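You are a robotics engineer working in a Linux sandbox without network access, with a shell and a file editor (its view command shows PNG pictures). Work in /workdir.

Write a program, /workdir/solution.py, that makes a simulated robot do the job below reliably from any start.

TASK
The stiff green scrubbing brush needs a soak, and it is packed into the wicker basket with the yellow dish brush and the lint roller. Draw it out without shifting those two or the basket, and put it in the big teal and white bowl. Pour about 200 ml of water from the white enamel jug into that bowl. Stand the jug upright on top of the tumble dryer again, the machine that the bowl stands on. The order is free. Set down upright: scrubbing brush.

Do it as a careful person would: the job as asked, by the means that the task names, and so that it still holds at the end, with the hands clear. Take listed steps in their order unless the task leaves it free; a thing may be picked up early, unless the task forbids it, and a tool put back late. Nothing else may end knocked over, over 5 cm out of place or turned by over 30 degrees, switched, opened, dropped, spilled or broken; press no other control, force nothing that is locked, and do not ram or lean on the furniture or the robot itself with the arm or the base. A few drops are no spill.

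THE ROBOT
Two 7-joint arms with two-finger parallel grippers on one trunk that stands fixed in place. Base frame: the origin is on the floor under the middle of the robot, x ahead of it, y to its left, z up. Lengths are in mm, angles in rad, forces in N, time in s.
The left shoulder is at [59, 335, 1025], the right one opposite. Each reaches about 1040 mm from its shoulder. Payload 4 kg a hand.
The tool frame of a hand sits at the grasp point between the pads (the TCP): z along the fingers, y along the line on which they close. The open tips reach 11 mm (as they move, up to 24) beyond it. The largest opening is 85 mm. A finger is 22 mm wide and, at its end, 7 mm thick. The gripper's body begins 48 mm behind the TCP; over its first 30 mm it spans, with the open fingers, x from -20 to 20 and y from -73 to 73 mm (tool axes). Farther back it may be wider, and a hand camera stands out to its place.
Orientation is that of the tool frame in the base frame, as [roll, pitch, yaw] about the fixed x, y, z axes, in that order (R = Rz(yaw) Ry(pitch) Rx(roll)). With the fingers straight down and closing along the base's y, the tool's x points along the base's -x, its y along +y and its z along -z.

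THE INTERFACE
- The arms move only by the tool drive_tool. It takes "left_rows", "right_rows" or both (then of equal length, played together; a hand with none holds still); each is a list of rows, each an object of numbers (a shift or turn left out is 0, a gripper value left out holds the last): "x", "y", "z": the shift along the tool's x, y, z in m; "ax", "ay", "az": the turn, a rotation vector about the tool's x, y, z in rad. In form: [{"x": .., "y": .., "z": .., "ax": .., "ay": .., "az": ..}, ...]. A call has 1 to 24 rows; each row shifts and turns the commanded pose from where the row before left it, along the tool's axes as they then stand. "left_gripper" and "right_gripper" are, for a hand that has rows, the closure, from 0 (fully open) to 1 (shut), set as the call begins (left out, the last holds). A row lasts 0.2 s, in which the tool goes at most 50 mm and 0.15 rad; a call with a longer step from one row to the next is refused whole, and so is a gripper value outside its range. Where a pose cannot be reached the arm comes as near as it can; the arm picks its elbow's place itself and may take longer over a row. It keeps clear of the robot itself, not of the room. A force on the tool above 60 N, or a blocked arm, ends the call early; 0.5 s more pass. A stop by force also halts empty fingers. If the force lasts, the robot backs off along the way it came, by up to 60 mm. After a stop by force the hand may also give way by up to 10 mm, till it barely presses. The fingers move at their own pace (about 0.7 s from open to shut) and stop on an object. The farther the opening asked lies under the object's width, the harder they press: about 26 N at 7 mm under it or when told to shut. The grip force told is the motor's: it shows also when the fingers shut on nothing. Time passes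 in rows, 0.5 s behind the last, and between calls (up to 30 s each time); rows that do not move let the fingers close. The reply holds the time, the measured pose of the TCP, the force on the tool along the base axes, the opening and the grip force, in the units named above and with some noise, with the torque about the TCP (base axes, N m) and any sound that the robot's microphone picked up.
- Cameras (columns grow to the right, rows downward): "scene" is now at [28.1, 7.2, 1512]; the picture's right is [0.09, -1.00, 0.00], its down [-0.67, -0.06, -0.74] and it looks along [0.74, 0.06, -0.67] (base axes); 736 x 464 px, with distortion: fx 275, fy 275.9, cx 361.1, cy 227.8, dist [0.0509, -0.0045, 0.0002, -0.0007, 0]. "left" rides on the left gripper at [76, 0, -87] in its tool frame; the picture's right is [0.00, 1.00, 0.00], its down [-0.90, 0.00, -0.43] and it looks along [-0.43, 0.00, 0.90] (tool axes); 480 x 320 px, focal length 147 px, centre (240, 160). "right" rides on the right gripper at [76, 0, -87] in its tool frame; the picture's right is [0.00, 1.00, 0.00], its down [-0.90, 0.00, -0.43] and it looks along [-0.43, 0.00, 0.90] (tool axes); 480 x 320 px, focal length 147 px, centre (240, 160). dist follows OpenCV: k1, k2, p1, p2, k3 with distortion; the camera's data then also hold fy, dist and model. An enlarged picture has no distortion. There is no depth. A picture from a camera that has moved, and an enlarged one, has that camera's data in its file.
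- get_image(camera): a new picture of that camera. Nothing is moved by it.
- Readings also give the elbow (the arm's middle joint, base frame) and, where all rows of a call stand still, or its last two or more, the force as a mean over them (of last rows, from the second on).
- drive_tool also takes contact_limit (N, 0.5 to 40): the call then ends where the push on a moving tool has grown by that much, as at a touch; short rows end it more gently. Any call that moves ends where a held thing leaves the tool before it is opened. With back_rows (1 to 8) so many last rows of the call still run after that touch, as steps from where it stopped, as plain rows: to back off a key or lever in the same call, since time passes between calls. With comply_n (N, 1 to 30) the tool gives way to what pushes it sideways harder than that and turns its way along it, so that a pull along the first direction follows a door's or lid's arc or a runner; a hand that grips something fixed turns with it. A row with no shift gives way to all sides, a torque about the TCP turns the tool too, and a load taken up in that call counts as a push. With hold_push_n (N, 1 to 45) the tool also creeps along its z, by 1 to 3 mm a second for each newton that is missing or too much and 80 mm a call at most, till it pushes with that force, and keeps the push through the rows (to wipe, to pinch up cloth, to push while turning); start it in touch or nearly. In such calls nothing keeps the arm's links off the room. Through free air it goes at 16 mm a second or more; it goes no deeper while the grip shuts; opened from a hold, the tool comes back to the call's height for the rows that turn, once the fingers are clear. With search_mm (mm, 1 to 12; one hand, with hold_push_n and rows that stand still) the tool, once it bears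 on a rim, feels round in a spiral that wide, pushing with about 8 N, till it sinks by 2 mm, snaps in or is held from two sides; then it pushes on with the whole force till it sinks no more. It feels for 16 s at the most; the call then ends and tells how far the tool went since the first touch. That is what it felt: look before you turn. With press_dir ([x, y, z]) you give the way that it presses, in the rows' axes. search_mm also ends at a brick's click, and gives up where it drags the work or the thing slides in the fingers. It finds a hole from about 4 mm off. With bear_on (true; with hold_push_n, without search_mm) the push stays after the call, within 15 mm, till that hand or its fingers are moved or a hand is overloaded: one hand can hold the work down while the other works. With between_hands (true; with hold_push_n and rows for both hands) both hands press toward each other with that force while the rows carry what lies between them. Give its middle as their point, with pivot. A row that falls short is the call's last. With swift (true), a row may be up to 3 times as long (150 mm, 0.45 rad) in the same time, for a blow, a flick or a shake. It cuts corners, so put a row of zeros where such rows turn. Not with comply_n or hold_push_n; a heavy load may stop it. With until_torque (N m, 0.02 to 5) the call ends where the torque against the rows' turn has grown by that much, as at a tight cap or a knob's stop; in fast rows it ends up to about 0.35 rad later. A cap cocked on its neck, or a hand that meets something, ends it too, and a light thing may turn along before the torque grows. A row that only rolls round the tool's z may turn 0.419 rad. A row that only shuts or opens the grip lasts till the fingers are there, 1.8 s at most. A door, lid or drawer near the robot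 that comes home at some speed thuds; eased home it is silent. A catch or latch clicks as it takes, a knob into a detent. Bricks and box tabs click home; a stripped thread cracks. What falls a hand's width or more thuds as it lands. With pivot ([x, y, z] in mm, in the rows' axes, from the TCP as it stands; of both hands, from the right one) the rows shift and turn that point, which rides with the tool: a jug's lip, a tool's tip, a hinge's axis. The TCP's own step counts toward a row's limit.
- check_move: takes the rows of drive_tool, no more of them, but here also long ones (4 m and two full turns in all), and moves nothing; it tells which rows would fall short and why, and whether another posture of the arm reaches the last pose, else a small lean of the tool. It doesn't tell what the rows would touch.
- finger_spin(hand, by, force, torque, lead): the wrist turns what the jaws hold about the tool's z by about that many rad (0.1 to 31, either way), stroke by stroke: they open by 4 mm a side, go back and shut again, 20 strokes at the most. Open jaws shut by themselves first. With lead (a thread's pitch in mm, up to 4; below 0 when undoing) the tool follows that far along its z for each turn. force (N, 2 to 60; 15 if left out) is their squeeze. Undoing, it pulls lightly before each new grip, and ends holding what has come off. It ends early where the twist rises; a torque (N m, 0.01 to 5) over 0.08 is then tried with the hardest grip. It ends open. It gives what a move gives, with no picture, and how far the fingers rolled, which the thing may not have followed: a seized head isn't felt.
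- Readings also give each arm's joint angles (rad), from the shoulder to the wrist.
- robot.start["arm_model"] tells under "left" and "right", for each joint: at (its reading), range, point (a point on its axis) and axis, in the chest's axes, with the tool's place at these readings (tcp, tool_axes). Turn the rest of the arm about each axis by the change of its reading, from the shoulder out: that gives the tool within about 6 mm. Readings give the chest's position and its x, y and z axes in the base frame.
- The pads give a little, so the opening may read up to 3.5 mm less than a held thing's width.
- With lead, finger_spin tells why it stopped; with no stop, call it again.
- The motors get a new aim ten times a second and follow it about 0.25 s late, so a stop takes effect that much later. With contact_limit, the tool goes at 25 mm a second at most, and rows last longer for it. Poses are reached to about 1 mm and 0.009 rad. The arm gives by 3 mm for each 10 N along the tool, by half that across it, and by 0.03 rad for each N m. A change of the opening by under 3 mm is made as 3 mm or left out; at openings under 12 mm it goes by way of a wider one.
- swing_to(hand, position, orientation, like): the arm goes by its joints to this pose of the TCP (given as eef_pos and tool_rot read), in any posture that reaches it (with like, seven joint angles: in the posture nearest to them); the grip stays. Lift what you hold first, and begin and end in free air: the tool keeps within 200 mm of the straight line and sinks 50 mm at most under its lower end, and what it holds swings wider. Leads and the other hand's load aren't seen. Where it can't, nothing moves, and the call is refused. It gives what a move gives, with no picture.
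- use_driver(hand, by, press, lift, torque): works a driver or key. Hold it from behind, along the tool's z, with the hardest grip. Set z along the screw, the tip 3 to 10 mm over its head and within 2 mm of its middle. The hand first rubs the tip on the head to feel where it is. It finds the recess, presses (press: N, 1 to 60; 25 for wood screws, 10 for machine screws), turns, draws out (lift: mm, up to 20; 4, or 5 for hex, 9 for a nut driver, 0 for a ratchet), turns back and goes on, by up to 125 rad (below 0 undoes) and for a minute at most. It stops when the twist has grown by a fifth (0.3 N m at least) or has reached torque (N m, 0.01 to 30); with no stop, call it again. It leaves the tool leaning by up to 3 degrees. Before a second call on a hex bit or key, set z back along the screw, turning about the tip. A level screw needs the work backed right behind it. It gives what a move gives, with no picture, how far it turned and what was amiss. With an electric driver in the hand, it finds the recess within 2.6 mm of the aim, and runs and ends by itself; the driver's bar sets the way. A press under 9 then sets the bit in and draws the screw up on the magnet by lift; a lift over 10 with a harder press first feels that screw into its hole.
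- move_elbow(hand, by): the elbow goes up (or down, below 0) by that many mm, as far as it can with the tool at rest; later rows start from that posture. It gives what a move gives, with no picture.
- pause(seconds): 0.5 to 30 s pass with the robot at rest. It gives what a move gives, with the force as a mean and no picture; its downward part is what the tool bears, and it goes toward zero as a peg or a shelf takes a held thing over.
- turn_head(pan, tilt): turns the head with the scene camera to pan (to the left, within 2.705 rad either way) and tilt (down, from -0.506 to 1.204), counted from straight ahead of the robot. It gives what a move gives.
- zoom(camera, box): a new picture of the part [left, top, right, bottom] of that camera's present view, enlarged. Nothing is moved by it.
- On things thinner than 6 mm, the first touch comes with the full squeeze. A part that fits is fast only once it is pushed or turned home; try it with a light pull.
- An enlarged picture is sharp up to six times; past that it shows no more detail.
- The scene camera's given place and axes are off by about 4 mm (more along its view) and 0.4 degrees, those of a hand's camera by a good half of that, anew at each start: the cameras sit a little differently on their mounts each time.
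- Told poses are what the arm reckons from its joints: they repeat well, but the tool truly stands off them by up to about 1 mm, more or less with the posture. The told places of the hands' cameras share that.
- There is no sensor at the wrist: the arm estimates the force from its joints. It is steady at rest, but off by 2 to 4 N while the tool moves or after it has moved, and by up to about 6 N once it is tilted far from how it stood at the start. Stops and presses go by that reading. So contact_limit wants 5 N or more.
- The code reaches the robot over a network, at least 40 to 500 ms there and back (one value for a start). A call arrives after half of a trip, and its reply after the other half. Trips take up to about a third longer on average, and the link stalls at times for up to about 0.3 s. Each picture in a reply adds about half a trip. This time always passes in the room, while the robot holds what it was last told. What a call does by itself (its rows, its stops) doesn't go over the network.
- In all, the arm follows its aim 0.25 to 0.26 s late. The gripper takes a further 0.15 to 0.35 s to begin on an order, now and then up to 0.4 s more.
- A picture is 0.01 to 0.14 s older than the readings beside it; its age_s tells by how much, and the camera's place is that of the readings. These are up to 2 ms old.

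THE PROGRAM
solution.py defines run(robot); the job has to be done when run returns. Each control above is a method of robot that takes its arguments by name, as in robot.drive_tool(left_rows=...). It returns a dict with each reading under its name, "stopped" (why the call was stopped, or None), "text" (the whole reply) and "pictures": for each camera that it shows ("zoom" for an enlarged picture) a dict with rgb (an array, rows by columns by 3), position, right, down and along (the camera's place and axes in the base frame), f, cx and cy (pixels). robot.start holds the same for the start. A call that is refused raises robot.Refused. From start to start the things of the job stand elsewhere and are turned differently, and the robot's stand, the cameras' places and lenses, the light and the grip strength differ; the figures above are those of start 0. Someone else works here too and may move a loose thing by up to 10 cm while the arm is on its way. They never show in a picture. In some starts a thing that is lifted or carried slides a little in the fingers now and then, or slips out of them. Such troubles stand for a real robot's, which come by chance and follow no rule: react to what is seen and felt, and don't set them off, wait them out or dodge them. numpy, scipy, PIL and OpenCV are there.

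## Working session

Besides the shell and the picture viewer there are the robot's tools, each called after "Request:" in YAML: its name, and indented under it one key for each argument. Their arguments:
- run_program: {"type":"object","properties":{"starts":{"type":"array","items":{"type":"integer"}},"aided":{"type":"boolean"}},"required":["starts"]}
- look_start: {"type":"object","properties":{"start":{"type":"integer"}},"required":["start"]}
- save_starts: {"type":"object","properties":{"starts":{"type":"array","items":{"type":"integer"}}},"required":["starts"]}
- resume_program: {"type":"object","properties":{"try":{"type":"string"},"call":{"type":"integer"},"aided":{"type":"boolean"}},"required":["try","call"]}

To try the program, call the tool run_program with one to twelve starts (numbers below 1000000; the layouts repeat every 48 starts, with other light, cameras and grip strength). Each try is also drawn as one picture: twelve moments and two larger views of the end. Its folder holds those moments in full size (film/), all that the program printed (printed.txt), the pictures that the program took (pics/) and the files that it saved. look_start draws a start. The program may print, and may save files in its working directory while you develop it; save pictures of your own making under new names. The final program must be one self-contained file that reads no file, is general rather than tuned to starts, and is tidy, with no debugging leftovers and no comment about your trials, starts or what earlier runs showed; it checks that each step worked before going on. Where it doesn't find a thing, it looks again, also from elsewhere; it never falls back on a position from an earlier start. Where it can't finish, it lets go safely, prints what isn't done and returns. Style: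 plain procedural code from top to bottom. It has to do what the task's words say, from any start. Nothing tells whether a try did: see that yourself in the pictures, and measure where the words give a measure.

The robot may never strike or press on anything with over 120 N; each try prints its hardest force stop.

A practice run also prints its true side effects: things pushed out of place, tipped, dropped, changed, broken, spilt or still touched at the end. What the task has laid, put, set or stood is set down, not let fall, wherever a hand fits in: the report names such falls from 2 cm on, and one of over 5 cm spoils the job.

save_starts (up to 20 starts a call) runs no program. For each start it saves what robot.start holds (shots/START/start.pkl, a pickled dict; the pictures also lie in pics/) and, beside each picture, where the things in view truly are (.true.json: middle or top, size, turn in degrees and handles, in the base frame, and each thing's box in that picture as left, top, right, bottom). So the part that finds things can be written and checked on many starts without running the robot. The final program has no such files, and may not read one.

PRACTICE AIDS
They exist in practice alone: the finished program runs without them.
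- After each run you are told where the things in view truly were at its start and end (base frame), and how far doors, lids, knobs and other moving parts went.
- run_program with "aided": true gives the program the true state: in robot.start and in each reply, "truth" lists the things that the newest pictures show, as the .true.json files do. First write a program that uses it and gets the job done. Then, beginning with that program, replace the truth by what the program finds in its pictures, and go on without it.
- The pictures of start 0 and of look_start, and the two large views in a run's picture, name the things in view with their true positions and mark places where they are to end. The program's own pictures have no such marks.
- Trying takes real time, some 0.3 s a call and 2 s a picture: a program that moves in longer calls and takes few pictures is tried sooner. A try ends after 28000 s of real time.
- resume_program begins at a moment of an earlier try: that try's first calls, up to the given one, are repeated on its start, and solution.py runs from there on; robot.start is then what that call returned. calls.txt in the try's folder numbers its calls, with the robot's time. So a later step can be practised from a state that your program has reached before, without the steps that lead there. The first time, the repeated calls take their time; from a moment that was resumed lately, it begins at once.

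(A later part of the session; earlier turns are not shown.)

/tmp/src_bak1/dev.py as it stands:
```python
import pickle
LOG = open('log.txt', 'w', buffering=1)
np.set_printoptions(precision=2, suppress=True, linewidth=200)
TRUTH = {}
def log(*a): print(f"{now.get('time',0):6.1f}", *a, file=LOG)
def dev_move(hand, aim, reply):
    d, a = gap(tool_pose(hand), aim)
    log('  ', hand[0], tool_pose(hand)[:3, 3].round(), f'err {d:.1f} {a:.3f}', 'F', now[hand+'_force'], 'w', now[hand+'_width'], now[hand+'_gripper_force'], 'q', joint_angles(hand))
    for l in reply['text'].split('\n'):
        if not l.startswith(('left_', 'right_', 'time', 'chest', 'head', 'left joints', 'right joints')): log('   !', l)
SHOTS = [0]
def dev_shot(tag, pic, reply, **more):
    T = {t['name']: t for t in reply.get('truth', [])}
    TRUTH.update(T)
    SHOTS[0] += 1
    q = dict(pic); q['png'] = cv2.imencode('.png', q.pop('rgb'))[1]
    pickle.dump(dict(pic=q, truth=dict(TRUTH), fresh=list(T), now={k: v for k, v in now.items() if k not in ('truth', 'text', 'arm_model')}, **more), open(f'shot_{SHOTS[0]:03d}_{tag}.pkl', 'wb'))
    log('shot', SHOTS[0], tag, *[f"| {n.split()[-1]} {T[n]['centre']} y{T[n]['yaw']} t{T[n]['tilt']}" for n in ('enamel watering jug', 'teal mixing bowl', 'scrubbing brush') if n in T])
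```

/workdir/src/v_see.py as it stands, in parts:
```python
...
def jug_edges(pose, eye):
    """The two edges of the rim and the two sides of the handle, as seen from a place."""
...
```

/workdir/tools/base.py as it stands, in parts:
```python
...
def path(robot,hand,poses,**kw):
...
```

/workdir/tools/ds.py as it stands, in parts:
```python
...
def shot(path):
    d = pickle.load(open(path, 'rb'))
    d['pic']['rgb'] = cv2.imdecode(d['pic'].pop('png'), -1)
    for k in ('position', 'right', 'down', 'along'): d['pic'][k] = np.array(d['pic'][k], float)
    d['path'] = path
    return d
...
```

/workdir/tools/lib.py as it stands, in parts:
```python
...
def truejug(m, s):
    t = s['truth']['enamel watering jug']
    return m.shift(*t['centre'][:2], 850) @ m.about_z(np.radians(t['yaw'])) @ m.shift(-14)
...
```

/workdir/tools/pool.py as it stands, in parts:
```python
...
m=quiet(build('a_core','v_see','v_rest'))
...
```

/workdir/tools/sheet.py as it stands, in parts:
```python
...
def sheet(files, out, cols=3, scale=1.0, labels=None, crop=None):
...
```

```bash
cd /workdir && cat src/w_look.py src/x_jug.py
```

```text
# ---------------------------------------------------------------- looking

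def close_up(robot, camera, points):
    """An enlarged picture that takes in these points."""
    view, then = views[camera]
    mount = tool_pose(camera) if camera in SIDE else then
    spots, size = pixels(view, place(then @ inverse(mount), points)), np.array(view["rgb"].shape[1::-1])
    low = np.clip(spots.min(axis=0), 0, size - 40)
    high = np.clip(spots.max(axis=0), low + 40, size)
    reply = robot.zoom(camera=camera, box=[int(edge) for edge in (*low, *high)])
    picture = {name: np.asarray(value) for name, value in reply["pictures"]["zoom"].items()}
    picture["position"] = picture["position"] + mount[:3, :3] @ camera_errors.get(camera, np.zeros(3))
    dev_shot(camera, picture, reply)  #DEV
    return picture


def around(centre, radius, low, high):
    """Points on an upright cylinder, to aim a picture by."""
    return np.vstack([ring(radius, low), ring(radius, high)]) + [centre[0], centre[1], 0.0]


def check_camera(robot, hand):
    """Measure the place of a hand's camera against the open fingers, unless that has already worked."""
    if hand not in camera_errors:
        tool = tool_pose(hand)
        error = camera_error(close_up(robot, hand, place(tool, [(20.0, -90.0, 45.0), (-11.0, 90.0, -30.0)])), tool)
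        log("camera error", hand, error)  #DEV
        if error is not None:
            camera_errors[hand] = error


def overhead(hand, point, back, height):
    """The hand with its camera at a height, looking down at a point from some way back."""
    for lean in (0.7, 0.8, 0.9, 1.0):
        pose = (shift(point[0], point[1], height) @ about_z(bearing(hand, point)) @ shift(-back)
                @ pointing(0.0, lean) @ shift(*-CAMERA_IN_TOOL))
        if within_reach(hand, pose):
            return pose
    raise Trouble(f"the {hand} hand cannot get above that place")


def hover(robot, hand, pose):
    """Bring the empty hand, wide open, to a pose well above the things."""
    if not get_ready(robot, hand, [pose]):
        raise Trouble(f"the {hand} arm has no posture for a look from above")
    move(robot, hand, [pose])
    if now[hand + "_width"] < 84.0:
        set_opening(robot, hand, 85.0)
    check_camera(robot, hand)


def survey(robot):
    """The places of the bowl and the basket, as the head camera sees them."""
    for pan, tilt in ((0.0, 0.62), (0.25, 0.75), (-0.25, 0.5)):
        note(robot.turn_head(pan=pan, tilt=tilt))
        views["scene"] = robot.get_image(camera="scene")["pictures"]["scene"], np.eye(4)
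        picture = close_up(robot, "scene", [(x, y, TOP + 60.0) for x in (380.0, 1120.0) for y in (-350.0, 440.0)])
        bowl, basket = spot_bowl(picture, (620.0, -60.0), 330.0), spot_basket(picture, (720.0, 170.0), 240.0)
        if bowl is not None and basket is not None:
            return {"bowl": bowl, "basket": basket}
    raise Trouble("the bowl and the basket are not to be seen")


def check_bowl(robot, room, hand):
    """Look where the bowl is now, from a hand or else from the head. Returns how far it is from where it was."""
    for camera in (hand, "scene"):
        bowl = spot_bowl(close_up(robot, camera, around(room["bowl"], 230.0, BOWL_RIM, BOWL_RIM)), room["bowl"], 130.0)
        if bowl is not None:
            moved, room["bowl"] = np.linalg.norm(bowl - room["bowl"]), bowl
            return moved
    raise Trouble("the bowl is not to be seen")


def search_jug(robot, room):
    """The rough pose of the jug, looked for from several places behind and beside the bowl."""
    for offset in ((270.0, 15.0), (200.0, 90.0), (200.0, -70.0), (90.0, 0.0), (300.0, 60.0)):
        spot = room["bowl"] + offset
        hover(robot, "right", overhead("right", spot, 60.0, 1235.0))
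        jug = spot_jug(close_up(robot, "right", around(spot, 200.0, TOP + JUG_HEIGHT, TOP + JUG_HEIGHT)),
                       spot, 150.0, 75.0)
        if jug is not None:
            return jug
    raise Trouble("no upright jug is to be seen")


def sight_jug(robot, room, jug):
    """The jug's pose and the millilitres in it, from straight above; jug is where it last stood, or None."""
    for back in (85.0, 85.0, 65.0, 100.0, 50.0):
        guess = search_jug(robot, room) if jug is None else jug
        hover(robot, "right", overhead("right", guess[:3, 3], back, 1205.0))
        picture = close_up(robot, "right", around(guess[:3, 3], 125.0, TOP + JUG_HEIGHT, TOP + JUG_HEIGHT))
        jug = spot_jug(picture, guess[:3, 3], 80.0, 92.0)
        if jug is not None and gap(guess, jug)[0] < 30.0:
            water = spot_water(picture, jug)
            if water is not None:
                room["wall"] = max(spot_wall(picture, jug), place(jug, jug_outline())[:, 0].max() + 6.0)
                log("wall", round(room["wall"]))  #DEV
                return jug, water
    raise Trouble("the jug and its water cannot be made out")


def jug_is_still_there(robot, jug):
    """Whether the hand's camera, from close by, shows the jug where it was."""
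    seen = spot_jug(close_up(robot, "right", around(jug[:3, 3], 115.0, TOP + 90.0, TOP + JUG_HEIGHT)),
                    jug[:3, 3], 40.0, 50.0)
    return seen is not None and gap(jug, seen)[0] < 5.0


# ---------------------------------------------------------------- the jug's way to the bowl

def tilt_keeping(water, edge):
    """The tilt toward the spout at which that many millilitres stand level with a point of the jug."""
    return optimize.brentq(lambda tilt: jug_content(about_y(-tilt) @ shift(*-edge), 0.0) - water, -0.1, 1.5)


def tipped(jug, tilt):
    """The standing jug rocked forward onto the front edge of its foot."""
    return jug @ shift(*JUG_TOE) @ about_y(-tilt) @ shift(*-JUG_TOE)


def lifting(jug, room, tilt):
    """The jug's poses from standing, over rocking toward a tilt as far as there is room, to above the bowl's rim.

    Tilted, the jug hangs more nearly under the fingers and so strains their hold less."""
    way = [jug]
    for angle in np.linspace(0.0, tilt, 8)[1:]:
        if angle > 0.25 and clearance(place(tipped(jug, angle), jug_outline()), room) < 6.0:
            break
        way.append(shift(z=4.0 * angle) @ tipped(jug, angle))
    to_bowl = room["bowl"] - jug[:2, 3]
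    high = shift(*(to_bowl - 190.0 * unit(to_bowl)) / 2, BOWL_RIM - TOP + 20.0) @ tipped(jug, tilt)
    return way + [shift(z=25.0) @ way[-1], high]


def pouring(bowl, course, tilts):
    """The jug's poses at these tilts, with its lip near the bowl's middle and its belly just clear of the rim."""
    heights = BOWL_RIM + 10.0 + np.minimum(JUG_LIP[2] * np.cos(tilts), (BOWL_RADIUS - 30.0) / np.tan(tilts))
    return [shift(*bowl, height) @ about_z(course) @ shift(30.0) @ about_y(-tilt) @ shift(*-JUG_LIP)
            for tilt, height in zip(tilts, heights)]


def pour_ways(room, grip, carry, keep):
    """For each side from which to pour, best first: the handle's course and the hand's poses there and back."""
    tilts = np.linspace(carry, tilt_keeping(keep, JUG_BRIM) + 0.08, 10)
    for course in (-0.9, -0.7, -1.1, -0.5, -1.3, -0.3, -1.5):
        poses = [pose @ grip for pose in pouring(room["bowl"], course, tilts)]
        yield course, poses + poses[::-1]


def handle_amiss(jug):
    """How far the handle points off the course at which the right hand takes it most easily."""
    return wrap(heading(jug) - bearing("right", jug[:3, 3]) + 1.75)


def handle_grips(jug, room, carry):
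    """The grips, with a finger through the handle, for which there is room and reach.

    Each is given as the hand's pose in the jug's frame, and its poses from above the handle to the jug lifted."""
    lift = lifting(jug, room, carry)
    for lean in (1.0, 1.15, 1.3):
        grip = shift(*JUG_GRIP) @ pointing(np.pi / 2 + SKEW, lean) @ shift(z=-8.0)
        before = jug @ grip @ shift(z=-55.0)
        way = [shift(z=70.0) @ before, before] + [pose @ grip for pose in lift]
        if all(within_reach("right", pose) and clearance(place(pose, hand_outline(NARROW)), room) > 5.0
               for pose in way):
            yield grip, way


def ready_grip(robot, room, jug, carry, keep):
    """A grip on the handle with which the arm, as it then stands, can do the whole pouring; or None."""
    if abs(handle_amiss(jug)) > 0.5:
        return None
    look = tool_pose("right")
    for grip, way in handle_grips(jug, room, carry):
        if any(get_ready(robot, "right", [look] + way + poses + way[::-1])
               for _, poses in pour_ways(room, grip, carry, keep)):
            move(robot, "right", [look])
            return grip
    return None


# ---------------------------------------------------------------- turning the jug's handle to the right

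def turn_needed(jug, room, carry):
    """A turn on the spot after which the handle can be taken, without it meeting anything on the way."""
    for amiss in (0.0, -0.12, 0.12, -0.24, 0.24, -0.36, 0.36):
        short = wrap(amiss - handle_amiss(jug))
        if abs(short) > 0.1 and any(handle_grips(jug @ about_z(short), room, carry)):
            for turn in (short, short - np.copysign(2 * np.pi, short)):
                if all(clearance(place(jug @ about_z(angle), handle_outline()), room) > 4.0
                       for angle in np.linspace(np.copysign(0.1, turn), turn, 40)):
                    return turn
    raise Trouble("the jug's handle cannot be brought round")


def rim_pinch(jug, course, side, lean):
    """The hand pinching the rim on the left or right with the lower corners of its fingertips."""
    depth = 13.0
    corner = shift(-depth / np.tan(2 * lean), side * (JUG_RADIUS - JUG_WALL + 0.5), JUG_HEIGHT - depth)
    return shift(*jug[:3, 3]) @ about_z(course) @ corner @ pointing(0.0, lean) @ shift(11.0, 0.0, -24.5)


def strokes(jug, room, wanted):
    """Arcs along which the hand can turn the jug the wanted way, pinching it off its spout; the best come first."""
    step = np.copysign(0.08, wanted)
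    courses = bearing("right", jug[:3, 3]) + 0.15 + step * np.arange(-14, 15)
    found = []
    for side, lean in ((1, 1.02), (-1, 1.02), (1, 1.2), (-1, 1.2)):
        poses = [rim_pinch(jug, course, side, lean) for course in courses]
        free = [within_reach("right", shift(z=35.0) @ pose)
                and clearance(place(pose, hand_outline(NARROW)), room) > 4.0 for pose in poses] + [False]
        for first, course in enumerate(courses):
            if free[first] and abs(wrap(course + side * np.pi / 2 - heading(jug))) < 2.1:
                most = min(free.index(False, first) - first - 1, round(wanted / step), 18)
                found += [(20.0 * lean - count, abs(2 * first + count - 28), poses[first:first + count + 1])
                          for count in range(most, 0, -4)]
    return [poses for _, _, poses in sorted(found, key=lambda stroke: stroke[:2])]


def turn_jug(robot, room, jug, carry):
    """Turn the jug on the spot by its rim, as far toward a good hold as one stroke goes."""
    look, above = tool_pose("right"), shift(z=35.0)
    wanted = turn_needed(jug, room, carry)
    for arc in strokes(jug, room, wanted):
        if get_ready(robot, "right", [look, above @ arc[0]] + arc + [above @ arc[-1], look]):
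            break
    else:
        raise Trouble("the arm has no posture for turning the jug")
    log("turn needed", round(np.degrees(wanted)), "stroke", round(np.degrees(0.08 * (len(arc) - 1))))  #DEV
    set_opening(robot, "right", NARROW)
    move(robot, "right", [look, above @ arc[0]])
    if jug_is_still_there(robot, jug):
        if not follow(robot, "right", [arc[0]], 6.0, touch=8.0) and 2.0 < set_opening(robot, "right", 0.0) < 10.0:
            follow(robot, "right", arc[1:], 20.0, 0.06)
        set_opening(robot, "right", NARROW)
        move(robot, "right", [above @ tool_pose("right")], 10.0)


# ---------------------------------------------------------------- pouring

def take_handle(robot, jug, grip):
    """Reach through the jug's handle in stages and grip it; False if the jug was not where it had been."""
    before = jug @ grip @ shift(z=-55.0)
    set_opening(robot, "right", NARROW)
    move(robot, "right", [shift(z=70.0) @ before, before])
    for back in (30.0, 0.0):
        if not jug_is_still_there(robot, jug) or follow(robot, "right", [jug @ grip @ shift(z=-back)], 6.0, touch=8.0):
            return False
    return jug_is_still_there(robot, jug) and 5.0 < set_opening(robot, "right", 0.0) < 14.0


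def leave_handle(robot):
    """Open the fingers a little, draw them straight back out of the handle, and raise the hand."""
    set_opening(robot, "right", NARROW - 4.0)
    out = tool_pose("right") @ shift(z=-55.0)
    move(robot, "right", [out], 10.0)
    move(robot, "right", [shift(z=70.0) @ out])


def carry_jug(robot, poses, grip, step, turn):
    """Move the held jug through poses and look at it. Returns the hand's pose in the jug's frame, as it is now."""
    move(robot, "right", [pose @ grip for pose in poses], step, turn)
    if now["right_width"] < 4.0:
        raise Trouble("the jug has left the hand")
    expected = tool_pose("right") @ inverse(grip)
    seen = spot_held_jug(close_up(robot, "right", place(expected, around((25.0, 0.0), 100.0, 90.0, 160.0))), expected)
    return grip if seen is None else inverse(seen) @ tool_pose("right")


def free_spot(jug, room):
    """The jug's old place or, if the bowl has come too near that, the nearest one toward the basket."""
    spots = [shift(x, y) @ jug for y in np.arange(0.0, 121.0, 20.0) for x in (0.0, 20.0, -20.0, 40.0)]
    return next((spot for spot in spots if clearance(place(spot, jug_outline()), room) > 4.0), jug)


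def stand_jug(robot, room, spot, grip, back):
    """Carry the jug back along some poses, lower it onto the front edge of its foot and rock it upright."""
    way = lifting(spot, room, 0.24)[::-1]
    grip = carry_jug(robot, back + way[:2] if back else way[1:2], grip, 20.0, 0.05)
    move(robot, "right", [pose @ grip for pose in way[2:]], 4.0, 0.04)


def pour(robot, room, jug, grip, carry, keep):
    """Lift the gripped jug, tilt it over the bowl till it keeps that many millilitres, and stand it back."""
    way, back = lifting(jug, room, carry), []
    try:
        grip = carry_jug(robot, way[1:-1], grip, 8.0, 0.05)
        back = way[-1:]
        grip = carry_jug(robot, back, grip, 15.0, 0.05)
        for _ in range(4):
            course = next((course for course, poses in pour_ways(room, grip, carry, keep)
                           if can_follow("right", joint_angles("right"), poses)), None)
            if course is None:
                raise Trouble("the arm cannot tilt the jug over the bowl")
            grip = carry_jug(robot, pouring(room["bowl"], course, [carry]), grip, 20.0, 0.05)
            if check_bowl(robot, room, "scene") < 12.0:
                break
        else:
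            raise Trouble("the bowl does not stay in its place")
        tilt, last = carry, tilt_keeping(keep, JUG_BRIM)
        for aim, turn in ((last - 0.25, 0.04), (last - 0.05, 0.015), (last, 0.008)):
            back = pouring(room["bowl"], course, np.linspace(aim, carry, 10))[1:] + way[-1:]
            grip = carry_jug(robot, pouring(room["bowl"], course, np.linspace(tilt, aim, 6))[1:], grip, 20.0, turn)
            tilt = aim
        note(robot.pause(seconds=3.0))
        dev_pour(robot, room, grip)  #DEV
    finally:
        if now["right_width"] >= 4.0:
            stand_jug(robot, room, free_spot(jug, room), grip, back)


def pour_water(robot, room):
    """Look at the jug, then turn it or pour from it, till it stands on the dryer with the wanted amount gone."""
    jug, water = sight_jug(robot, room, None)
    keep = aim = water - WANTED_ML
    if keep < 20.0:
        raise Trouble("the jug holds too little water")
    for _ in range(14):
        carry = np.clip(tilt_keeping(water, JUG_LIP) - 0.17, 0.1, 0.55)
        grip = ready_grip(robot, room, jug, carry, aim)
        poured = False
        if grip is None:
            turn_jug(robot, room, jug, carry)
        else:
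            try:
                if take_handle(robot, jug, grip):
                    pour(robot, room, jug, grip, carry, aim)
                    poured = True
            except Trouble as trouble:
                print(f"Starting over with the jug: {trouble}.")
            leave_handle(robot)
        jug, water = sight_jug(robot, room, jug)
        if water < keep + 30.0:
            return keep + WANTED_ML - water
        if poured:
            aim = max(aim - (water - keep), keep - 60.0)
    raise Trouble(f"only about {max(keep + WANTED_ML - water, 0.0):.0f} ml have been poured")
```

```bash
cd /workdir && cat src/v_rest.py src/y_brush.py src/dev.py
```

```text
# ---------------------------------------------------------------- seeing the bowl, the basket and the brush

def spot_bowl(picture, centre, half):
    """The middle of the bowl within some distance of a place, by its teal rim; or None."""
    red, green, blue = colours(picture)
    teal = (green + blue - 2 * red) / (red + green + blue + 30.0)

    def outline(values):
        inner, outer = circle_edge(values, BOWL_INSIDE, BOWL_RIM + values[2]), \
            circle_edge(values, BOWL_RADIUS, BOWL_RIM + values[2])
        return np.vstack([inner[0], outer[0]]), np.vstack([-inner[1], outer[1]])

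    guess = find_bands(picture, teal, centre, BOWL_RIM, half, BOWL_INSIDE, BOWL_RADIUS, 0.02)[0]
    values, borne = fit_outline(picture, teal, outline, (*guess, 0.0), (8.0, 4.0, 2.5), 0.03, np.array([0, 0, 0.3]))
    dev_seen("bowl", shift(values[0], values[1], TOP + values[2]), borne.mean())  #DEV
    return values[:2] if borne.mean() >= 0.4 else None


def basket_edges(pose):
    """The basket's outline as the robot sees it: the foot on the near side, the rim on the other three."""
    (long, wide), shares = BASKET_HALF, np.linspace(-0.7, 0.7, 15)
    half = np.r_[np.c_[np.full(15, long), wide * shares], np.c_[-long * shares, np.full(15, wide)]]
    points = np.c_[np.r_[half, -half], np.full(60, BASKET_RIM - TOP - 5.0)]
    points[30:45] *= [0.87, 0.87, 0.0]
    tangents = np.repeat([(0.0, 1.0, 0.0), (-1.0, 0.0, 0.0), (0.0, -1.0, 0.0), (1.0, 0.0, 0.0)], 15, axis=0)
    return place(pose, points), tangents @ pose[:3, :3].T


def spot_basket(picture, centre, half):
    """The pose of the wicker basket within some distance of a place, or None."""
    _, green, blue = colours(picture, 2.0)
    wicker = np.clip(((green - blue) / (green + blue + 10.0) - 0.12) / 0.1, 0.0, 1.0)
    places = level_grid(centre, 0.0, half, 12.0).reshape(-1, 1, 3)
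    guesses = []
    for turn in np.radians(np.arange(-40.0, 41.0, 8.0)):
        points, tangents = basket_edges(about_z(turn) @ shift(z=TOP))
        out = np.cross(tangents, [0.0, 0.0, 1.0])
        scores = np.nan_to_num(sample(picture, wicker, places + points - 10.0 * out)
                               - sample(picture, wicker, places + points + 18.0 * out)).mean(axis=1)
        guesses.append((scores.max(), *places[scores.argmax(), 0, :2], turn))
    values, borne = fit_outline(picture, wicker, lambda trial: basket_edges(standing(trial)), max(guesses)[1:],
                                (20.0, 12.0, 10.0), 0.1)
    dev_seen("basket", standing(values), borne.mean())  #DEV
    return standing(values) if borne.mean() >= 0.35 else None


def brush_edges(pose):
    """The outline of the brush's back, which is pointed toward its x."""
    side = np.array([(-83.0, 16.0), (-70.0, 23.5), (25.0, 30.3), (50.0, 28.7), (68.0, 13.2), (77.6, 0.0)])
    corners = np.vstack([side[:-1] * [1.0, -1.0], side[::-1], side[:1] * [1.0, -1.0]])
    lengths = np.r_[0.0, np.cumsum(np.linalg.norm(np.diff(corners, axis=0), axis=1))]
    marks = np.linspace(0.0, lengths[-1], 80, endpoint=False)
    points = place(pose, np.c_[np.interp(marks, lengths, corners[:, 0]), np.interp(marks, lengths, corners[:, 1]),
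                               np.full(80, 39.0)])
    return points, np.gradient(points, axis=0)


def greenness(picture):
    red, green, blue = colours(picture, 1.0)
    return np.clip((green - np.maximum(red, blue)) / (green + 12.0), 0.0, 0.3)


def spot_brush(picture, centre, half):
    """The pose of the upright brush, with its foot at the height of a place near which it stands; or None."""
    green = greenness(picture)
    grid = level_grid(centre, centre[2] + 45.0, half, 2.0)
    labels, count = ndimage.label(ndimage.binary_opening(np.nan_to_num(sample(picture, green, grid)) > 0.18, iterations=2))
    if count == 0:
        return None
    patch = grid[labels == np.bincount(labels[labels > 0]).argmax()][:, :2]
    along = np.linalg.eigh(np.cov(patch.T))[1][:, 1]

    def pose(values):
        return shift(z=centre[2] - TOP) @ standing(values)

    fits = [fit_outline(picture, green, lambda trial: brush_edges(pose(trial)),
                        (*(patch.mean(axis=0) + offset * along), np.arctan2(along[1], along[0]) + flip),
                        (18.0, 10.0, 6.0, 4.0), 0.05)
            for flip in (0.0, np.pi) for offset in (-15.0, 0.0, 15.0)]
    values, borne = max(fits, key=lambda fit: fit[1].sum())
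    dev_seen("brush", pose(values), borne.mean())  #DEV
    return pose(values) if borne.mean() >= 0.5 else None


# ---------------------------------------------------------------- moving the brush

def brush_near(robot, centre, half):
    """The upright brush, as the left hand's camera shows it near a place; or None."""
    return spot_brush(close_up(robot, "left", around(centre, half, centre[2] + 40.0, centre[2] + 40.0)), centre, half)


def sight_brush(robot, room):
    """The brush's pose, looked for from above the basket and the bowl, the one nearer to the hand first."""
    spots = sorted([np.r_[room["basket"][:2, 3], BRUSH_IN_BASKET], np.r_[room["bowl"], BRUSH_IN_BOWL]],
                   key=lambda spot: np.linalg.norm(spot - tool_pose("left")[:3, 3]))
    for spot, back in [(spot, back) for back in (60.0, 0.0, 120.0) for spot in spots]:
        hover(robot, "left", overhead("left", spot, back, 1190.0))
        brush = brush_near(robot, spot, 200.0)
        if brush is not None:
            return brush
    raise Trouble("no upright scrubbing brush is to be seen")


def brush_grip(brush):
    """The hand in the brush's frame, astride its handle and pointing away from the robot."""
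    away = abs(wrap(heading(brush) - bearing("left", brush[:3, 3]))) < np.pi / 2
    return shift(*BRUSH_GRIP) @ pointing(0.0 if away else np.pi, 0.45)


def over_bowl(room, grip, height):
    """The hand's pose with the brush in the middle of the bowl, that far above where it comes to rest."""
    course = bearing("left", room["bowl"]) - heading(grip @ about_y(-np.pi / 2))
    return shift(*room["bowl"], BRUSH_IN_BOWL + height) @ about_z(course) @ grip


def take_brush(robot, room, brush):
    """Come down on the brush's handle in stages and grip it. Returns the hand in the brush's frame, or None."""
    grip = brush_grip(brush)
    way = [shift(z=height) @ brush @ grip for height in (90.0, 0.0, 150.0)]
    if not get_ready(robot, "left", [tool_pose("left")] + way + [over_bowl(room, grip, up) for up in (125.0, -10.0)]):
        raise Trouble("the left arm has no posture for the brush")
    set_opening(robot, "left", 55.0)
    move(robot, "left", way[:1])
    for height in (40.0, 0.0, 0.0):
        seen = brush_near(robot, brush[:3, 3], 130.0)
        if seen is None or gap(brush, seen)[0] > 10.0 or gap(brush, seen)[1] > 0.12:
            return None
        brush = seen
        if follow(robot, "left", [shift(z=height) @ brush @ grip], 10.0, touch=8.0):
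            return None
    return grip if 18.0 < set_opening(robot, "left", 0.0) < 34.0 else None


def lower_brush(robot, pose):
    """Lower the held brush toward a pose till it bears; a stop counts when a second try gets no farther."""
    for _ in range(4):
        height = tool_pose("left")[2, 3]
        if not follow(robot, "left", [pose], 3.0, touch=6.0) or height - tool_pose("left")[2, 3] < 3.0:
            return


def move_brush(robot, room, grip):
    """Lift the gripped brush straight out from between its neighbours and set it down in the bowl."""
    taken = tool_pose("left")
    try:
        move(robot, "left", [shift(z=150.0) @ taken], 15.0)
        dev_brush(robot)  #DEV
        for height in (125.0, 125.0, 75.0):
            move(robot, "left", [over_bowl(room, grip, height)], 25.0)
            check_bowl(robot, room, "left")
        move(robot, "left", [over_bowl(room, grip, 75.0), over_bowl(room, grip, 25.0)], 15.0)
        dev_brush(robot)  #DEV
    except Trouble:
        if now["left_width"] > 10.0:
            move(robot, "left", [shift(z=150.0) @ taken, shift(z=40.0) @ taken], 15.0)
            lower_brush(robot, taken)
        raise
    lower_brush(robot, over_bowl(room, grip, -10.0))


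def soak_brush(robot, room):
    """Look for the brush and move it, till it is seen standing in the bowl."""
    for _ in range(6):
        brush = sight_brush(robot, room)
        if np.linalg.norm(brush[:2, 3] - room["bowl"]) < 35.0:
            return
        try:
            grip = take_brush(robot, room, brush)
            if grip is not None:
                move_brush(robot, room, grip)
        except Trouble as trouble:
            print(f"Starting over with the brush: {trouble}.")
        set_opening(robot, "left", 55.0)
        here = tool_pose("left")
        move(robot, "left", [shift(z=max(1060.0 - here[2, 3], 0.0)) @ here], 20.0)
    raise Trouble("it could not be taken and set down")


# ---------------------------------------------------------------- the job

def run(robot):
    note(robot.start)
    learn_arms(robot.start)
    try:
        for hand in SIDE:
            views[hand] = robot.start["pictures"][hand], tool_pose(hand)
            swing(robot, hand, standby(hand), postures(hand, standby(hand))[0])
            check_camera(robot, hand)
        room = survey(robot)
    except (Trouble, robot.Refused) as trouble:
        print(f"Not done: neither the pouring nor the brush, since {trouble}.")
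        return

    try:
        print(f"About {pour_water(robot, room):.0f} ml are poured, and the jug stands on the dryer.")
    except (Trouble, robot.Refused) as trouble:
        print(f"Not done: the pouring, since {trouble}.")

    try:
        retire(robot, "right")
        dev_pool(robot, room)  #DEV
        soak_brush(robot, room)
        print("The scrubbing brush stands in the bowl.")
        retire(robot, "left")
    except (Trouble, robot.Refused) as trouble:
        print(f"Not done: the brush, since {trouble}.")


import pickle, sys, time
LOG = open('log.txt', 'w', buffering=1)
np.set_printoptions(precision=1, suppress=True, linewidth=200)
TRUTH = {}
def log(*a): print(f"{now.get('time',0):6.1f}", *a, file=LOG)
def dev_caller():
    f = sys._getframe(1)
    while f.f_code.co_name.startswith(('dev_', '<')) or f.f_code.co_name in ('follow', 'move', 'close_up', 'set_opening', 'swing'): f = f.f_back
    return f.f_code.co_name
def dev_move(hand, aim, reply):
    d, a = gap(tool_pose(hand), aim)
    log('  ', dev_caller(), hand[0], tool_pose(hand)[:3, 3].round(), f'err {d:.1f} {a:.3f}', 'F', now[hand+'_force'], 'w', now[hand+'_width'], now[hand+'_gripper_force'], 'q', joint_angles(hand).round(2).tolist())
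    for l in reply['text'].split('\n'):
        if not l.startswith(('stops so far', 'left_', 'right_', 'time', 'chest', 'head', 'left joints', 'right joints')): log('   !', l)
SHOTS = [0]
def dev_shot(camera, pic, reply, **more):
    tag = dev_caller().replace('_', '') + camera[0]
    T = {t['name']: t for t in reply.get('truth', [])}
    TRUTH.update(T)
    SHOTS[0] += 1
    q = dict(pic); q['png'] = cv2.imencode('.png', q.pop('rgb'))[1]
    pickle.dump(dict(pic=q, truth=dict(TRUTH), fresh=list(T), now={k: v for k, v in now.items() if k not in ('truth', 'text', 'arm_model')}, **more), open(f'shot_{SHOTS[0]:03d}_{tag}.pkl', 'wb'))
    log('shot', SHOTS[0], tag)
def dev_seen(kind, pose, support):
    if pose is None: return log('seen', kind, None)
    name = dict(jug='enamel watering jug', held='enamel watering jug', bowl='teal mixing bowl', brush='scrubbing brush', basket='wicker basket')[kind]
    c = place(pose, [14, 0, 75]) if kind in ('jug', 'held') else pose[:3, 3]
    t = TRUTH.get(name); more = ''
    if kind == 'held':
        g = inverse(inverse(pose) @ tool_pose('right')); n = inverse(shift(*JUG_GRIP) @ pointing(np.pi / 2 + SKEW, 1.0) @ shift(z=-8.0))
        more = f" slip {place(inverse(n) @ g, JUG_GRIP) - JUG_GRIP} {np.degrees(turn_between(n, g))}"
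    log('seen', kind, c.round(), f'y{np.degrees(heading(pose)):.0f} t{np.degrees(np.arccos(min(pose[2,2],1))):.1f} sup {support:.2f}', f"TRUE {t['centre']} y{t['yaw']} t{t['tilt']}" if t else '', more)
def dev_pour(robot, room, grip):
    P = tool_pose('right') @ inverse(grip)
    log('model keeps', round(jug_content(P, place(P, JUG_BRIM)[2])))
    close_up(robot, 'scene', around(room['bowl'], 150, 870, 1020))
def dev_pool(robot, room):
    close_up(robot, 'scene', around(room['bowl'], 125, 870, 950))
def dev_brush(robot):
    close_up(robot, 'left', around(tool_pose('left')[:3, 3], 130, tool_pose('left')[2, 3] - 40, tool_pose('left')[2, 3] - 40))
```

```bash
cd /workdir && cat tools/lib.py tools/fake.py tools/rep.py tools/lg.sh tools/mk.sh tools/pool.py; ls runs; ls shots | head -50 | tr '\n' ' '
```

```text
import sys, numpy as np, cv2, time
sys.path.insert(0, '/workdir/tools')
from ds import *
from sheet import sheet
import types
def build(*names):
    m = types.ModuleType('m'); src = ''.join(open(f'/workdir/src/{n}.py').read() for n in names)
    exec(compile(src, 'm', 'exec'), m.__dict__); return m
def truejug(m, s):
    t = s['truth']['enamel watering jug']
    return m.shift(*t['centre'][:2], 850) @ m.about_z(np.radians(t['yaw'])) @ m.shift(-14)
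def toolpose(m, s, hand):
    m.now.update(s['now']); return m.tool_pose(hand)
def dots(m, pic, points, scale=1, col=(255,0,0), im=None, ok=None):
    if im is None: im = cv2.resize(pic['rgb'], None, fx=scale, fy=scale, interpolation=cv2.INTER_CUBIC)
    for k, (u, v) in enumerate(m.pixels(pic, points) * scale):
        if abs(u) < 1e4 and abs(v) < 1e4:
            c = col if ok is None or ok[k] < 0.5 else (0, 255, 0)
            cv2.circle(im, (int(u), int(v)), 1, c, -1)
    return im
np.set_printoptions(precision=1, suppress=True, linewidth=220)
import glob
def runs(pattern): return sorted(glob.glob('/workdir/runs/' + pattern), key=lambda p: (p.split('/')[-1][:3], int(p.split('start')[-1])))
def load_run(m, folder, hands=('right',)):
    """all shots of a run with the hand cameras corrected"""
    L = shots(folder + '/shot_*.pkl'); err = {}
    for hand, tags in (('right', ('jugtop',)), ('left', ('brushwide', 'brushtop'))):
        for s in L:
            if hand in hands and hand not in err and any(t in s['path'] for t in tags):
                e = m.camera_error(s['pic'], toolpose(m, s, hand))
                if e is not None: err[hand] = e
    for s in L:
        s['tag'] = s['path'].split('_')[-1][:-4]; s['start'] = folder.split('start')[-1]
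        for hand in err:
            tool = toolpose(m, s, hand)
            if np.linalg.norm(s['pic']['position'] - m.place(tool, m.CAMERA_IN_TOOL)) < 10:
                s['pic']['position'] = s['pic']['position'] + tool[:3, :3] @ err[hand]
    return L
def truebrush(m, s):
    t = s['truth']['scrubbing brush']
    return m.shift(*t['centre'][:2], t['foot_top_z'][0]) @ m.about_z(np.radians(t['yaw']))
def truebowl(s): return np.array(s['truth']['teal mixing bowl']['centre'][:2])
# kinematic stand-in for planning checks only
import sys,pickle,json,time,os
import numpy as np
src=open('/workdir/solution.py').read()
os.chdir('/tmp')
DRY={0:795,1:795,2:745,3:695,4:795,5:795,6:695,7:745,8:745,9:745,10:745,11:695,12:695,13:745,14:745,15:795,16:745,17:745,18:745,19:795}
def trial(s,yaw=None,off=(0,0),water=520.):
    G={};exec(src,G)
    st=pickle.load(open(f'/workdir/shots/{s}/start.pkl','rb'))
    T={}
    for c in ('left','right','scene'):
        for t in json.load(open(f'/workdir/shots/{s}/pics/000_{c}.true.json'))['things']: T[t['name']]=t
    R=G['Rotation'];ev=[];shift,about_z,inv=G['shift'],G['about_z'],G['inverse']
    t=T['enamel watering jug'];b=T['scrubbing brush']['centre']
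    W=dict(jug=shift(*off)@shift(*t['centre'][:2],850)@about_z(np.radians(t['yaw']))@shift(-14),bowl=np.array(T['teal mixing bowl']['centre'][:2]),brush=shift(b[0],b[1],858),water=water,minc=1e3,minj=1e3)
    if yaw is not None: W['jug']=shift(*W['jug'][:3,3])@about_z(np.radians(yaw))
    room=dict(bowl=W['bowl'],basket=shift(b[0]+3,b[1],850),wall=DRY[s]+290)
    if G['clearance'](G['place'](W['jug'],G['jug_outline']()),room)<3: return None
    class Rb:
        start=st
        class Refused(Exception): pass
        def __init__(s): s.q={h:np.array(st[h+'_joint angles']) for h in('left','right')};s.w={'left':85,'right':85};s.sw=0;s.hold={}
        def rep(s):
            r={'stopped':None,'text':'time','time':0,'pictures':dict(st['pictures'],zoom=st['pictures']['scene'])}
            for h in s.q:
                P=G['chain'](G['arms'][h],s.q[h])[0]
                r.update({h+'_eef_pos':P[:3,3],h+'_tool_rot':R.from_matrix(P[:3,:3]).as_euler('xyz'),h+'_joint angles':s.q[h],h+'_width':s.w[h]})
            return r
        def swing_to(s,hand,position,orientation,like): s.q[hand]=np.array(like);s.sw+=1;return s.rep()
        def drive_tool(s,**k):
            for h in s.q:
                thing='jug' if h=='right' else 'brush'
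                P=G['chain'](G['arms'][h],s.q[h])[0]
                if h+'_gripper' in k:
                    s.w[h]=85*(1-k[h+'_gripper']); s.hold.pop(h,None)
                    if s.w[h]==0: s.hold[h]=inv(P)@W[thing]; s.w[h]=9 if h=='right' else 25
                for r in k.get(h+'_rows',[]):
                    P=P@shift(*[1000*r.get(a,0) for a in'xyz'])@G['spin']([r.get('a'+a,0) for a in'xyz'])
                    q=G['settle'](h,s.q[h],P)[0]
                    if q is not None: s.q[h]=q
                    else: ev.append('IK!')
                    if h=='right':
                        W['minc']=min(W['minc'],G['clearance'](G['place'](P,G['hand_outline'](s.w[h])),room))
                    if h in s.hold:
                        W[thing]=J=P@s.hold[h]
                        if h=='right':
                            W['water']=min(W['water'],G['jug_content'](J,G['place'](J,G['JUG_BRIM'])[2]))
                            W['minj']=min(W['minj'],G['clearance'](G['place'](J,G['jug_outline']()),room))
            return s.rep()
        def __getattr__(s,n): return lambda **k:s.rep()
    for n in ('dev_shot','dev_move','dev_seen','dev_pour','dev_pool','dev_brush'): G[n]=lambda *a,**k:None
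    G['log']=lambda *a:ev.append(f'{a[1]}/{a[3]}') if a[0]=='turn needed' else None
    G['print']=lambda a: ev.append(a[:60]) if not a.startswith(('The scr','About 20','About 199')) else None
    G.update(camera_error=lambda *a:np.zeros(3),spot_jug=lambda *a:W['jug'].copy(),spot_held_jug=lambda *a:W['jug'].copy(),spot_water=lambda *a:W['water'],
      spot_wall=lambda p,j:DRY[s]+284 if DRY[s]+284<j[0,3]+190 else j[0,3]+110,spot_bowl=lambda *a:W['bowl'].copy(),spot_basket=lambda *a:room['basket'],spot_brush=lambda *a:W['brush'].copy())
    lift=G['lifting']
    def lifting(j,r,t):
        w=lift(j,r,t)
        if t!=0.24: W['tip']=round(np.degrees(np.arccos(w[-2][2,2]))); W['H']=round(np.degrees(G['heading'](j)))
        return w
    G['lifting']=lifting
    t=time.time();rb=Rb()
    G['run'](rb)
    return f"{s} yaw {yaw} off {off}: "+'; '.join(ev)+f" | H {W.get('H')} tip {W.get('tip')} hand {W['minc']:.0f} jug {W['minj']:.0f} swings {rb.sw} {time.time()-t:.1f}s"
if __name__=='__main__':
    for s in sys.argv[1:]: print(trial(int(s)),flush=True)
import sys,re; sys.path.insert(0,'/workdir/tools')
from pool import *
def poolml(r,z):
    zz=(z+ (r-67.25)+23.6)/2
    return 178+np.pi*((67.25+67.25+zz-23.6)/2)**2*(zz-23.6)/1000
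for f in runs(sys.argv[1]):
    T=open(f+'/log.txt').read().split('\n')
    out=[f.split('/')[-1]]
    W=[l.split()[2]+'/'+l.split()[4] for l in T if l[7:].startswith('water')]
    out.append('W '+' '.join(W))
    P=glob.glob(f+'/*runs.pkl')
    if P:
        s=shot(P[0]); b=[l for l in T if 'seen bowl' in l][-1]
        try:
            v,sup,*_=pool(s['pic'],np.array(re.findall(r'-?\d+',b.split('[')[1])[:2],float)); out.append(f'pool {poolml(*v):.0f}/{sup:.0f}')
        except Exception as e: out.append('pool?')
    out.append('turns '+' '.join(l.split()[3]+'/'+l.split()[5] for l in T if 'turn needed' in l))
    for kind in ('jug','held','brush','bowl'):
        S=[l for l in T if 'seen '+kind in l and 'None' not in l]
        sup=[float(re.search(r'sup ([\d.]+)',l)[1]) for l in S]
        err=[np.abs(np.array(re.findall(r'-?\d+(?:\.\d*)?',l.split('[')[1].split(']')[0])[:2],float)-np.array(re.findall(r'-?\d+(?:\.\d*)?',l.split('TRUE [')[1].split(']')[0])[:2],float)).max() for l in S if 'TRUE' in l]
        if S: out.append(f'{kind} n{len(S)} s{min(sup):.3g}'+(f' e{max(err):.0f}' if err else ''))
    H=[l for l in T if 'slip' in l]
    if H: out.append('slip'+re.sub(r'\s+',' ',H[-1].split('slip')[1]))
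    out.append('cam '+''.join(l.split()[3][0]+('-' if 'None' in l else '') for l in T if 'camera error' in l))
    print(' | '.join(out))
    for i,l in enumerate(T):
        if '! stopped' in l and 'lower_brush' not in T[i-1]+T[i-2]: print('     ',T[i-1][:60],l[:100].split('!')[1])
#!/bin/bash
# compact log: $1 run folder
grep -v ' shot ' runs/$1/log.txt | sed -e 's/ q \[.*//; s/\.0\b//g; s/\. / /g; s/\.\]/]/g; s/,//g; s/  */ /g'
#!/bin/bash
# mk.sh dev|final
cd /workdir
P="src/a_core.py src/v_see.py src/v_rest.py src/w_look.py src/x_jug.py src/y_brush.py"
if [ "$1" = final ]; then cat $P | grep -v '#DEV' > solution.py; else cat $P src/dev.py > solution.py; fi
python -m py_compile solution.py && wc -l solution.py
import sys; sys.path.insert(0,'/workdir/tools')
from lib import *
def quiet(m):
    m.log=lambda *a:None; m.dev_seen=lambda k,p,s:m.__dict__.update(LAST=(p,s)); return m
m=quiet(build('a_core','v_see','v_rest'))
def bowl_pose(pic,near):
    m.spot_bowl(pic,near,60); return m.LAST[0]
def pool(pic,near,tied=None):
    B=bowl_pose(pic,near); eye=m.place(m.inverse(B),pic['position'])
    red=-np.log(m.colours(pic)[0]+10)
    def outline(v):
        r,z=(v if tied is None else (tied(v[0]),v[0]))
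        p,t=m.circle_edge((0,0),r,z,120)
        at=p+(eye-p)*(96-z)/(eye[2]-z)
        seen=np.linalg.norm(at[:,:2],axis=1)<101
        return m.place(B,p),t*seen[:,None]
    G=[(r,z) for r in np.arange(50,90,1.) for z in np.arange(12,50,1.)] if tied is None else [(z,) for z in np.arange(12,50,.5)]
    sc=[np.minimum(m.find_edges(pic,red,*outline(g),0.8)[2],0.1).sum() for g in G]
    v,b=m.fit_outline(pic,red,outline,G[int(np.argmax(sc))],(2.,1.5,1.),0.05)
    return v,b.sum(),outline(v)[0],b,B
if __name__=='__main__':
    ims=[]
    for p in sys.argv[1:]:
        s=shot(glob.glob('/workdir/runs/'+p)[0])
        v,sup,pts,b,B=pool(s['pic'],truebowl(s))
        print(p,np.round(v,2).tolist(),round(sup))
        im=dots(m,s['pic'],pts,1,ok=b); im=dots(m,s['pic'],m.place(B,m.ring(48,9,40)),1,(0,0,255),im=im)
        ims.append(im)
    sheet(ims,'/workdir/view/a.png',3,0.85)
002_start0
003_start7
004_start7
005_start7
005_start8
006_start7
007_start7
008_start2
008_start3
008_start8
009_start3
010_start3
011_start3
012_start0
012_start1
012_start10
012_start11
012_start12
012_start13
012_start15
012_start16
012_start4
012_start5
012_start6
012_start9
013_start16
013_start3
014_start0
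014_start1
014_start11
014_start13
014_start2
014_start4
014_start5
014_start6
0 1 10 11 12 13 14 15 16 17 18 19 2 3 4 5 6 7 8 9 
```

```bash
cd /workdir && cat tools/ds.py tools/sheet.py; tools/lg.sh 014_start4 | grep -E 'seen jug|turn needed|water' | cut -c1-120; echo; tools/lg.sh 014_start0 | grep -E 'seen jug|turn needed|water'| cut -c1-120; ls runs/014_start4 | tr '\n' ' '
```

```text
import pickle, glob, cv2, numpy as np
def shot(path):
    d = pickle.load(open(path, 'rb'))
    d['pic']['rgb'] = cv2.imdecode(d['pic'].pop('png'), -1)
    for k in ('position', 'right', 'down', 'along'): d['pic'][k] = np.array(d['pic'][k], float)
    d['path'] = path
    return d
def shots(pattern): return [shot(p) for p in sorted(glob.glob(pattern))]
import sys
from PIL import Image, ImageDraw
def sheet(files, out, cols=3, scale=1.0, labels=None, crop=None):
    ims=[Image.open(f).convert('RGB') if isinstance(f,str) else Image.fromarray(f) for f in files]
    if crop: ims=[i.crop(crop) for i in ims]
    ims=[i.resize((int(i.width*scale),int(i.height*scale)),Image.LANCZOS) for i in ims]
    w=max(i.width for i in ims);h=max(i.height for i in ims)
    rows=(len(ims)+cols-1)//cols
    S=Image.new('RGB',(w*cols,h*rows))
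    d=ImageDraw.Draw(S)
    for k,i in enumerate(ims):
        S.paste(i,((k%cols)*w,(k//cols)*h))
        t=labels[k] if labels else (files[k][-40:] if isinstance(files[k],str) else str(k))
        d.text(((k%cols)*w+3,(k//cols)*h+3),str(t),fill=(255,255,0),stroke_width=1,stroke_fill=(0,0,0))
    S.save(out)
if __name__=='__main__':
    sheet(sys.argv[4:],sys.argv[1],int(sys.argv[2]),float(sys.argv[3]))
 31.4 seen jug [ 867 -112 925] y62 t0 sup 134.28 TRUE [866 -114 925] y61 t0 
 34.1 seen jug [ 867 -112 925] y62 t0 sup 122.83 TRUE [866 -114 925] y61 t0 
 34.1 water 575 support 50
 45.5 turn needed -147 stroke 64
 53.1 seen jug [ 873 -130 925] y-15 t0 sup 102.05 TRUE [866 -114 925] y61 t0 
 73.8 seen jug [ 847 -121 925] y173 t0 sup 97.98 TRUE [874 -125 925] y-6 t0 
 73.8 water 574 support 50
 84.3 turn needed 102 stroke 83
 92.2 seen jug [ 849 -132 925] y-144 t0 sup 82.06 TRUE [874 -125 925] y-6 t0 
 124.8 seen jug [ 866 -110 925] y78 t0 sup 130.39 TRUE [866 -110 925] y78 t0 
 124.8 water 572 support 50
 134.6 turn needed -164 stroke 60
 142.3 seen jug [ 867 -110 925] y79 t0 sup 122.35 TRUE [866 -110 925] y78 t0 
 164.2 seen jug [ 849 -128 925] y-162 t0 sup 106.79 TRUE [876 -120 925] y18 t0 
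 164.2 water 578 support 50
 175.3 turn needed 77 stroke 78
 184.1 seen jug [ 862 -138 925] y-88 t0 sup 69.04 TRUE [876 -120 925] y18 t0 
 207.7 seen jug [ 861 -108 925] y95 t0 sup 124.01 TRUE [859 -110 925] y95 t0 
 207.7 water 576 support 47
 231.3 turn needed 179 stroke 83
 239.4 seen jug [ 868 -114 925] y51 t0 sup 69.70 TRUE [859 -110 925] y95 t0 
 263.7 seen jug [ 849 -122 925] y179 t0 sup 140.96 TRUE [849 -123 925] y179 t0 
 263.7 water 573 support 49
 279.3 turn needed 96 stroke 83
 287.3 seen jug [ 849 -122 925] y180 t0 sup 97.84 TRUE [849 -123 925] y179 t0 
 311.3 seen jug [ 863 -134 925] y-96 t0 sup 147.42 TRUE [862 -134 925] y-97 t0 
 311.3 water 572 support 49
 332.9 seen jug [ 863 -135 925] y-95 t0 sup 109.08 TRUE [862 -134 925] y-97 t0 
 336.1 seen jug [ 863 -135 925] y-95 t0 sup 113.14 TRUE [862 -134 925] y-97 t0 
 339.3 seen jug [ 862 -135 925] y-99 t0 sup 98.46 TRUE [862 -134 925] y-97 t0 
 407.5 seen jug [ 861 -133 925] y-100 t0 sup 151.55 TRUE [861 -133 925] y-101 t0 
 407.5 water 367 support 42

 28.2 seen jug [ 879 -234 925] y66 t0 sup 114.57 TRUE [879 -235 925] y66 t0 
 30.5 seen jug [ 879 -234 925] y66 t0 sup 136.27 TRUE [879 -235 925] y66 t0 
 30.5 water 454 support 48
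 38.8 turn needed -160 stroke 78
 45.5 seen jug [ 878 -235 925] y66 t0 sup 111.59 TRUE [879 -235 925] y66 t0 
 66 seen jug [ 885 -243 925] y16 t0 sup 106.04 TRUE [886 -250 925] y-12 t0 
 66 water 455 support 49
 76.1 turn needed -110 stroke 78
 82.8 seen jug [ 885 -251 925] y-13 t0 sup 91.31 TRUE [886 -250 925] y-12 t0 
 104.2 seen jug [ 870 -259 925] y-89 t0 sup 133.94 TRUE [871 -259 925] y-90 t0 
 104.2 water 451 support 48
 110.2 seen jug [ 870 -260 925] y-89 t0 sup 135.52 TRUE [871 -259 925] y-90 t0 
 112.8 seen jug [ 870 -259 925] y-89 t0 sup 161.46 TRUE [871 -259 925] y-90 t0 
 115.5 seen jug [ 870 -259 925] y-89 t0 sup 139.49 TRUE [871 -259 925] y-90 t0 
 169.8 seen jug [ 870 -260 925] y-87 t0 sup 137.02 TRUE [871 -260 925] y-88 t0 
 169.8 water 237 support 38
calls.txt film film.png log.txt pics printed.txt shot_001_checkcameral.pkl shot_002_checkcamerar.pkl shot_003_surveys.pkl shot_004_searchjugr.pkl shot_005_sightjugr.pkl shot_006_jugisstilltherer.pkl shot_007_sightjugr.pkl shot_008_jugisstilltherer.pkl shot_009_sightjugr.pkl shot_010_jugisstilltherer.pkl shot_011_sightjugr.pkl shot_012_jugisstilltherer.pkl shot_013_sightjugr.pkl shot_014_jugisstilltherer.pkl shot_015_sightjugr.pkl shot_016_jugisstilltherer.pkl shot_017_sightjugr.pkl shot_018_jugisstilltherer.pkl shot_019_jugisstilltherer.pkl shot_020_jugisstilltherer.pkl shot_021_carryjugr.pkl shot_022_carryjugr.pkl shot_023_carryjugr.pkl shot_024_checkbowls.pkl shot_025_carryjugr.pkl shot_026_carryjugr.pkl shot_027_carryjugr.pkl shot_028_pours.pkl shot_029_carryjugr.pkl shot_030_sightjugr.pkl shot_031_runs.pkl shot_032_brushnearl.pkl shot_033_brushnearl.pkl shot_034_brushnearl.pkl shot_035_brushnearl.pkl shot_036_movebrushl.pkl shot_037_checkbowll.pkl shot_038_checkbowll.pkl shot_039_checkbowll.pkl shot_040_movebrushl.pkl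 shot_041_brushnearl.pkl solution.py 
```

```bash
cd /workdir && cat > /tmp/t1.py <<'E'
import sys; sys.path.insert(0,'/workdir/tools')
from pool import *
ims=[]
for p in ['014_start4/shot_007*','014_start4/shot_011*','014_start0/shot_007*','014_start4/shot_009*']:
    s=shot(glob.glob('/workdir/runs/'+p)[0]); J=truejug(m,s)
    pts,t=m.jug_edges(J,s['pic']['position'])
    print(s['path'],s['pic']['rgb'].shape,s['pic']['position']-J[:3,3])
    ims.append(s['pic']['rgb'])
sheet(ims,'/workdir/view/a.png',2,0.9)
E
python /tmp/t1.py
```

```text
/workdir/runs/014_start4/shot_007_sightjugr.pkl (320, 480, 3) [-81.3 -22.5 356.3]
/workdir/runs/014_start4/shot_011_sightjugr.pkl (320, 480, 3) [-82.3 -21.5 355.9]
/workdir/runs/014_start0/shot_007_sightjugr.pkl (320, 480, 3) [-83.6  -7.6 357.5]
/workdir/runs/014_start4/shot_009_sightjugr.pkl (320, 480, 3) [-82.  -22.8 356.8]
```

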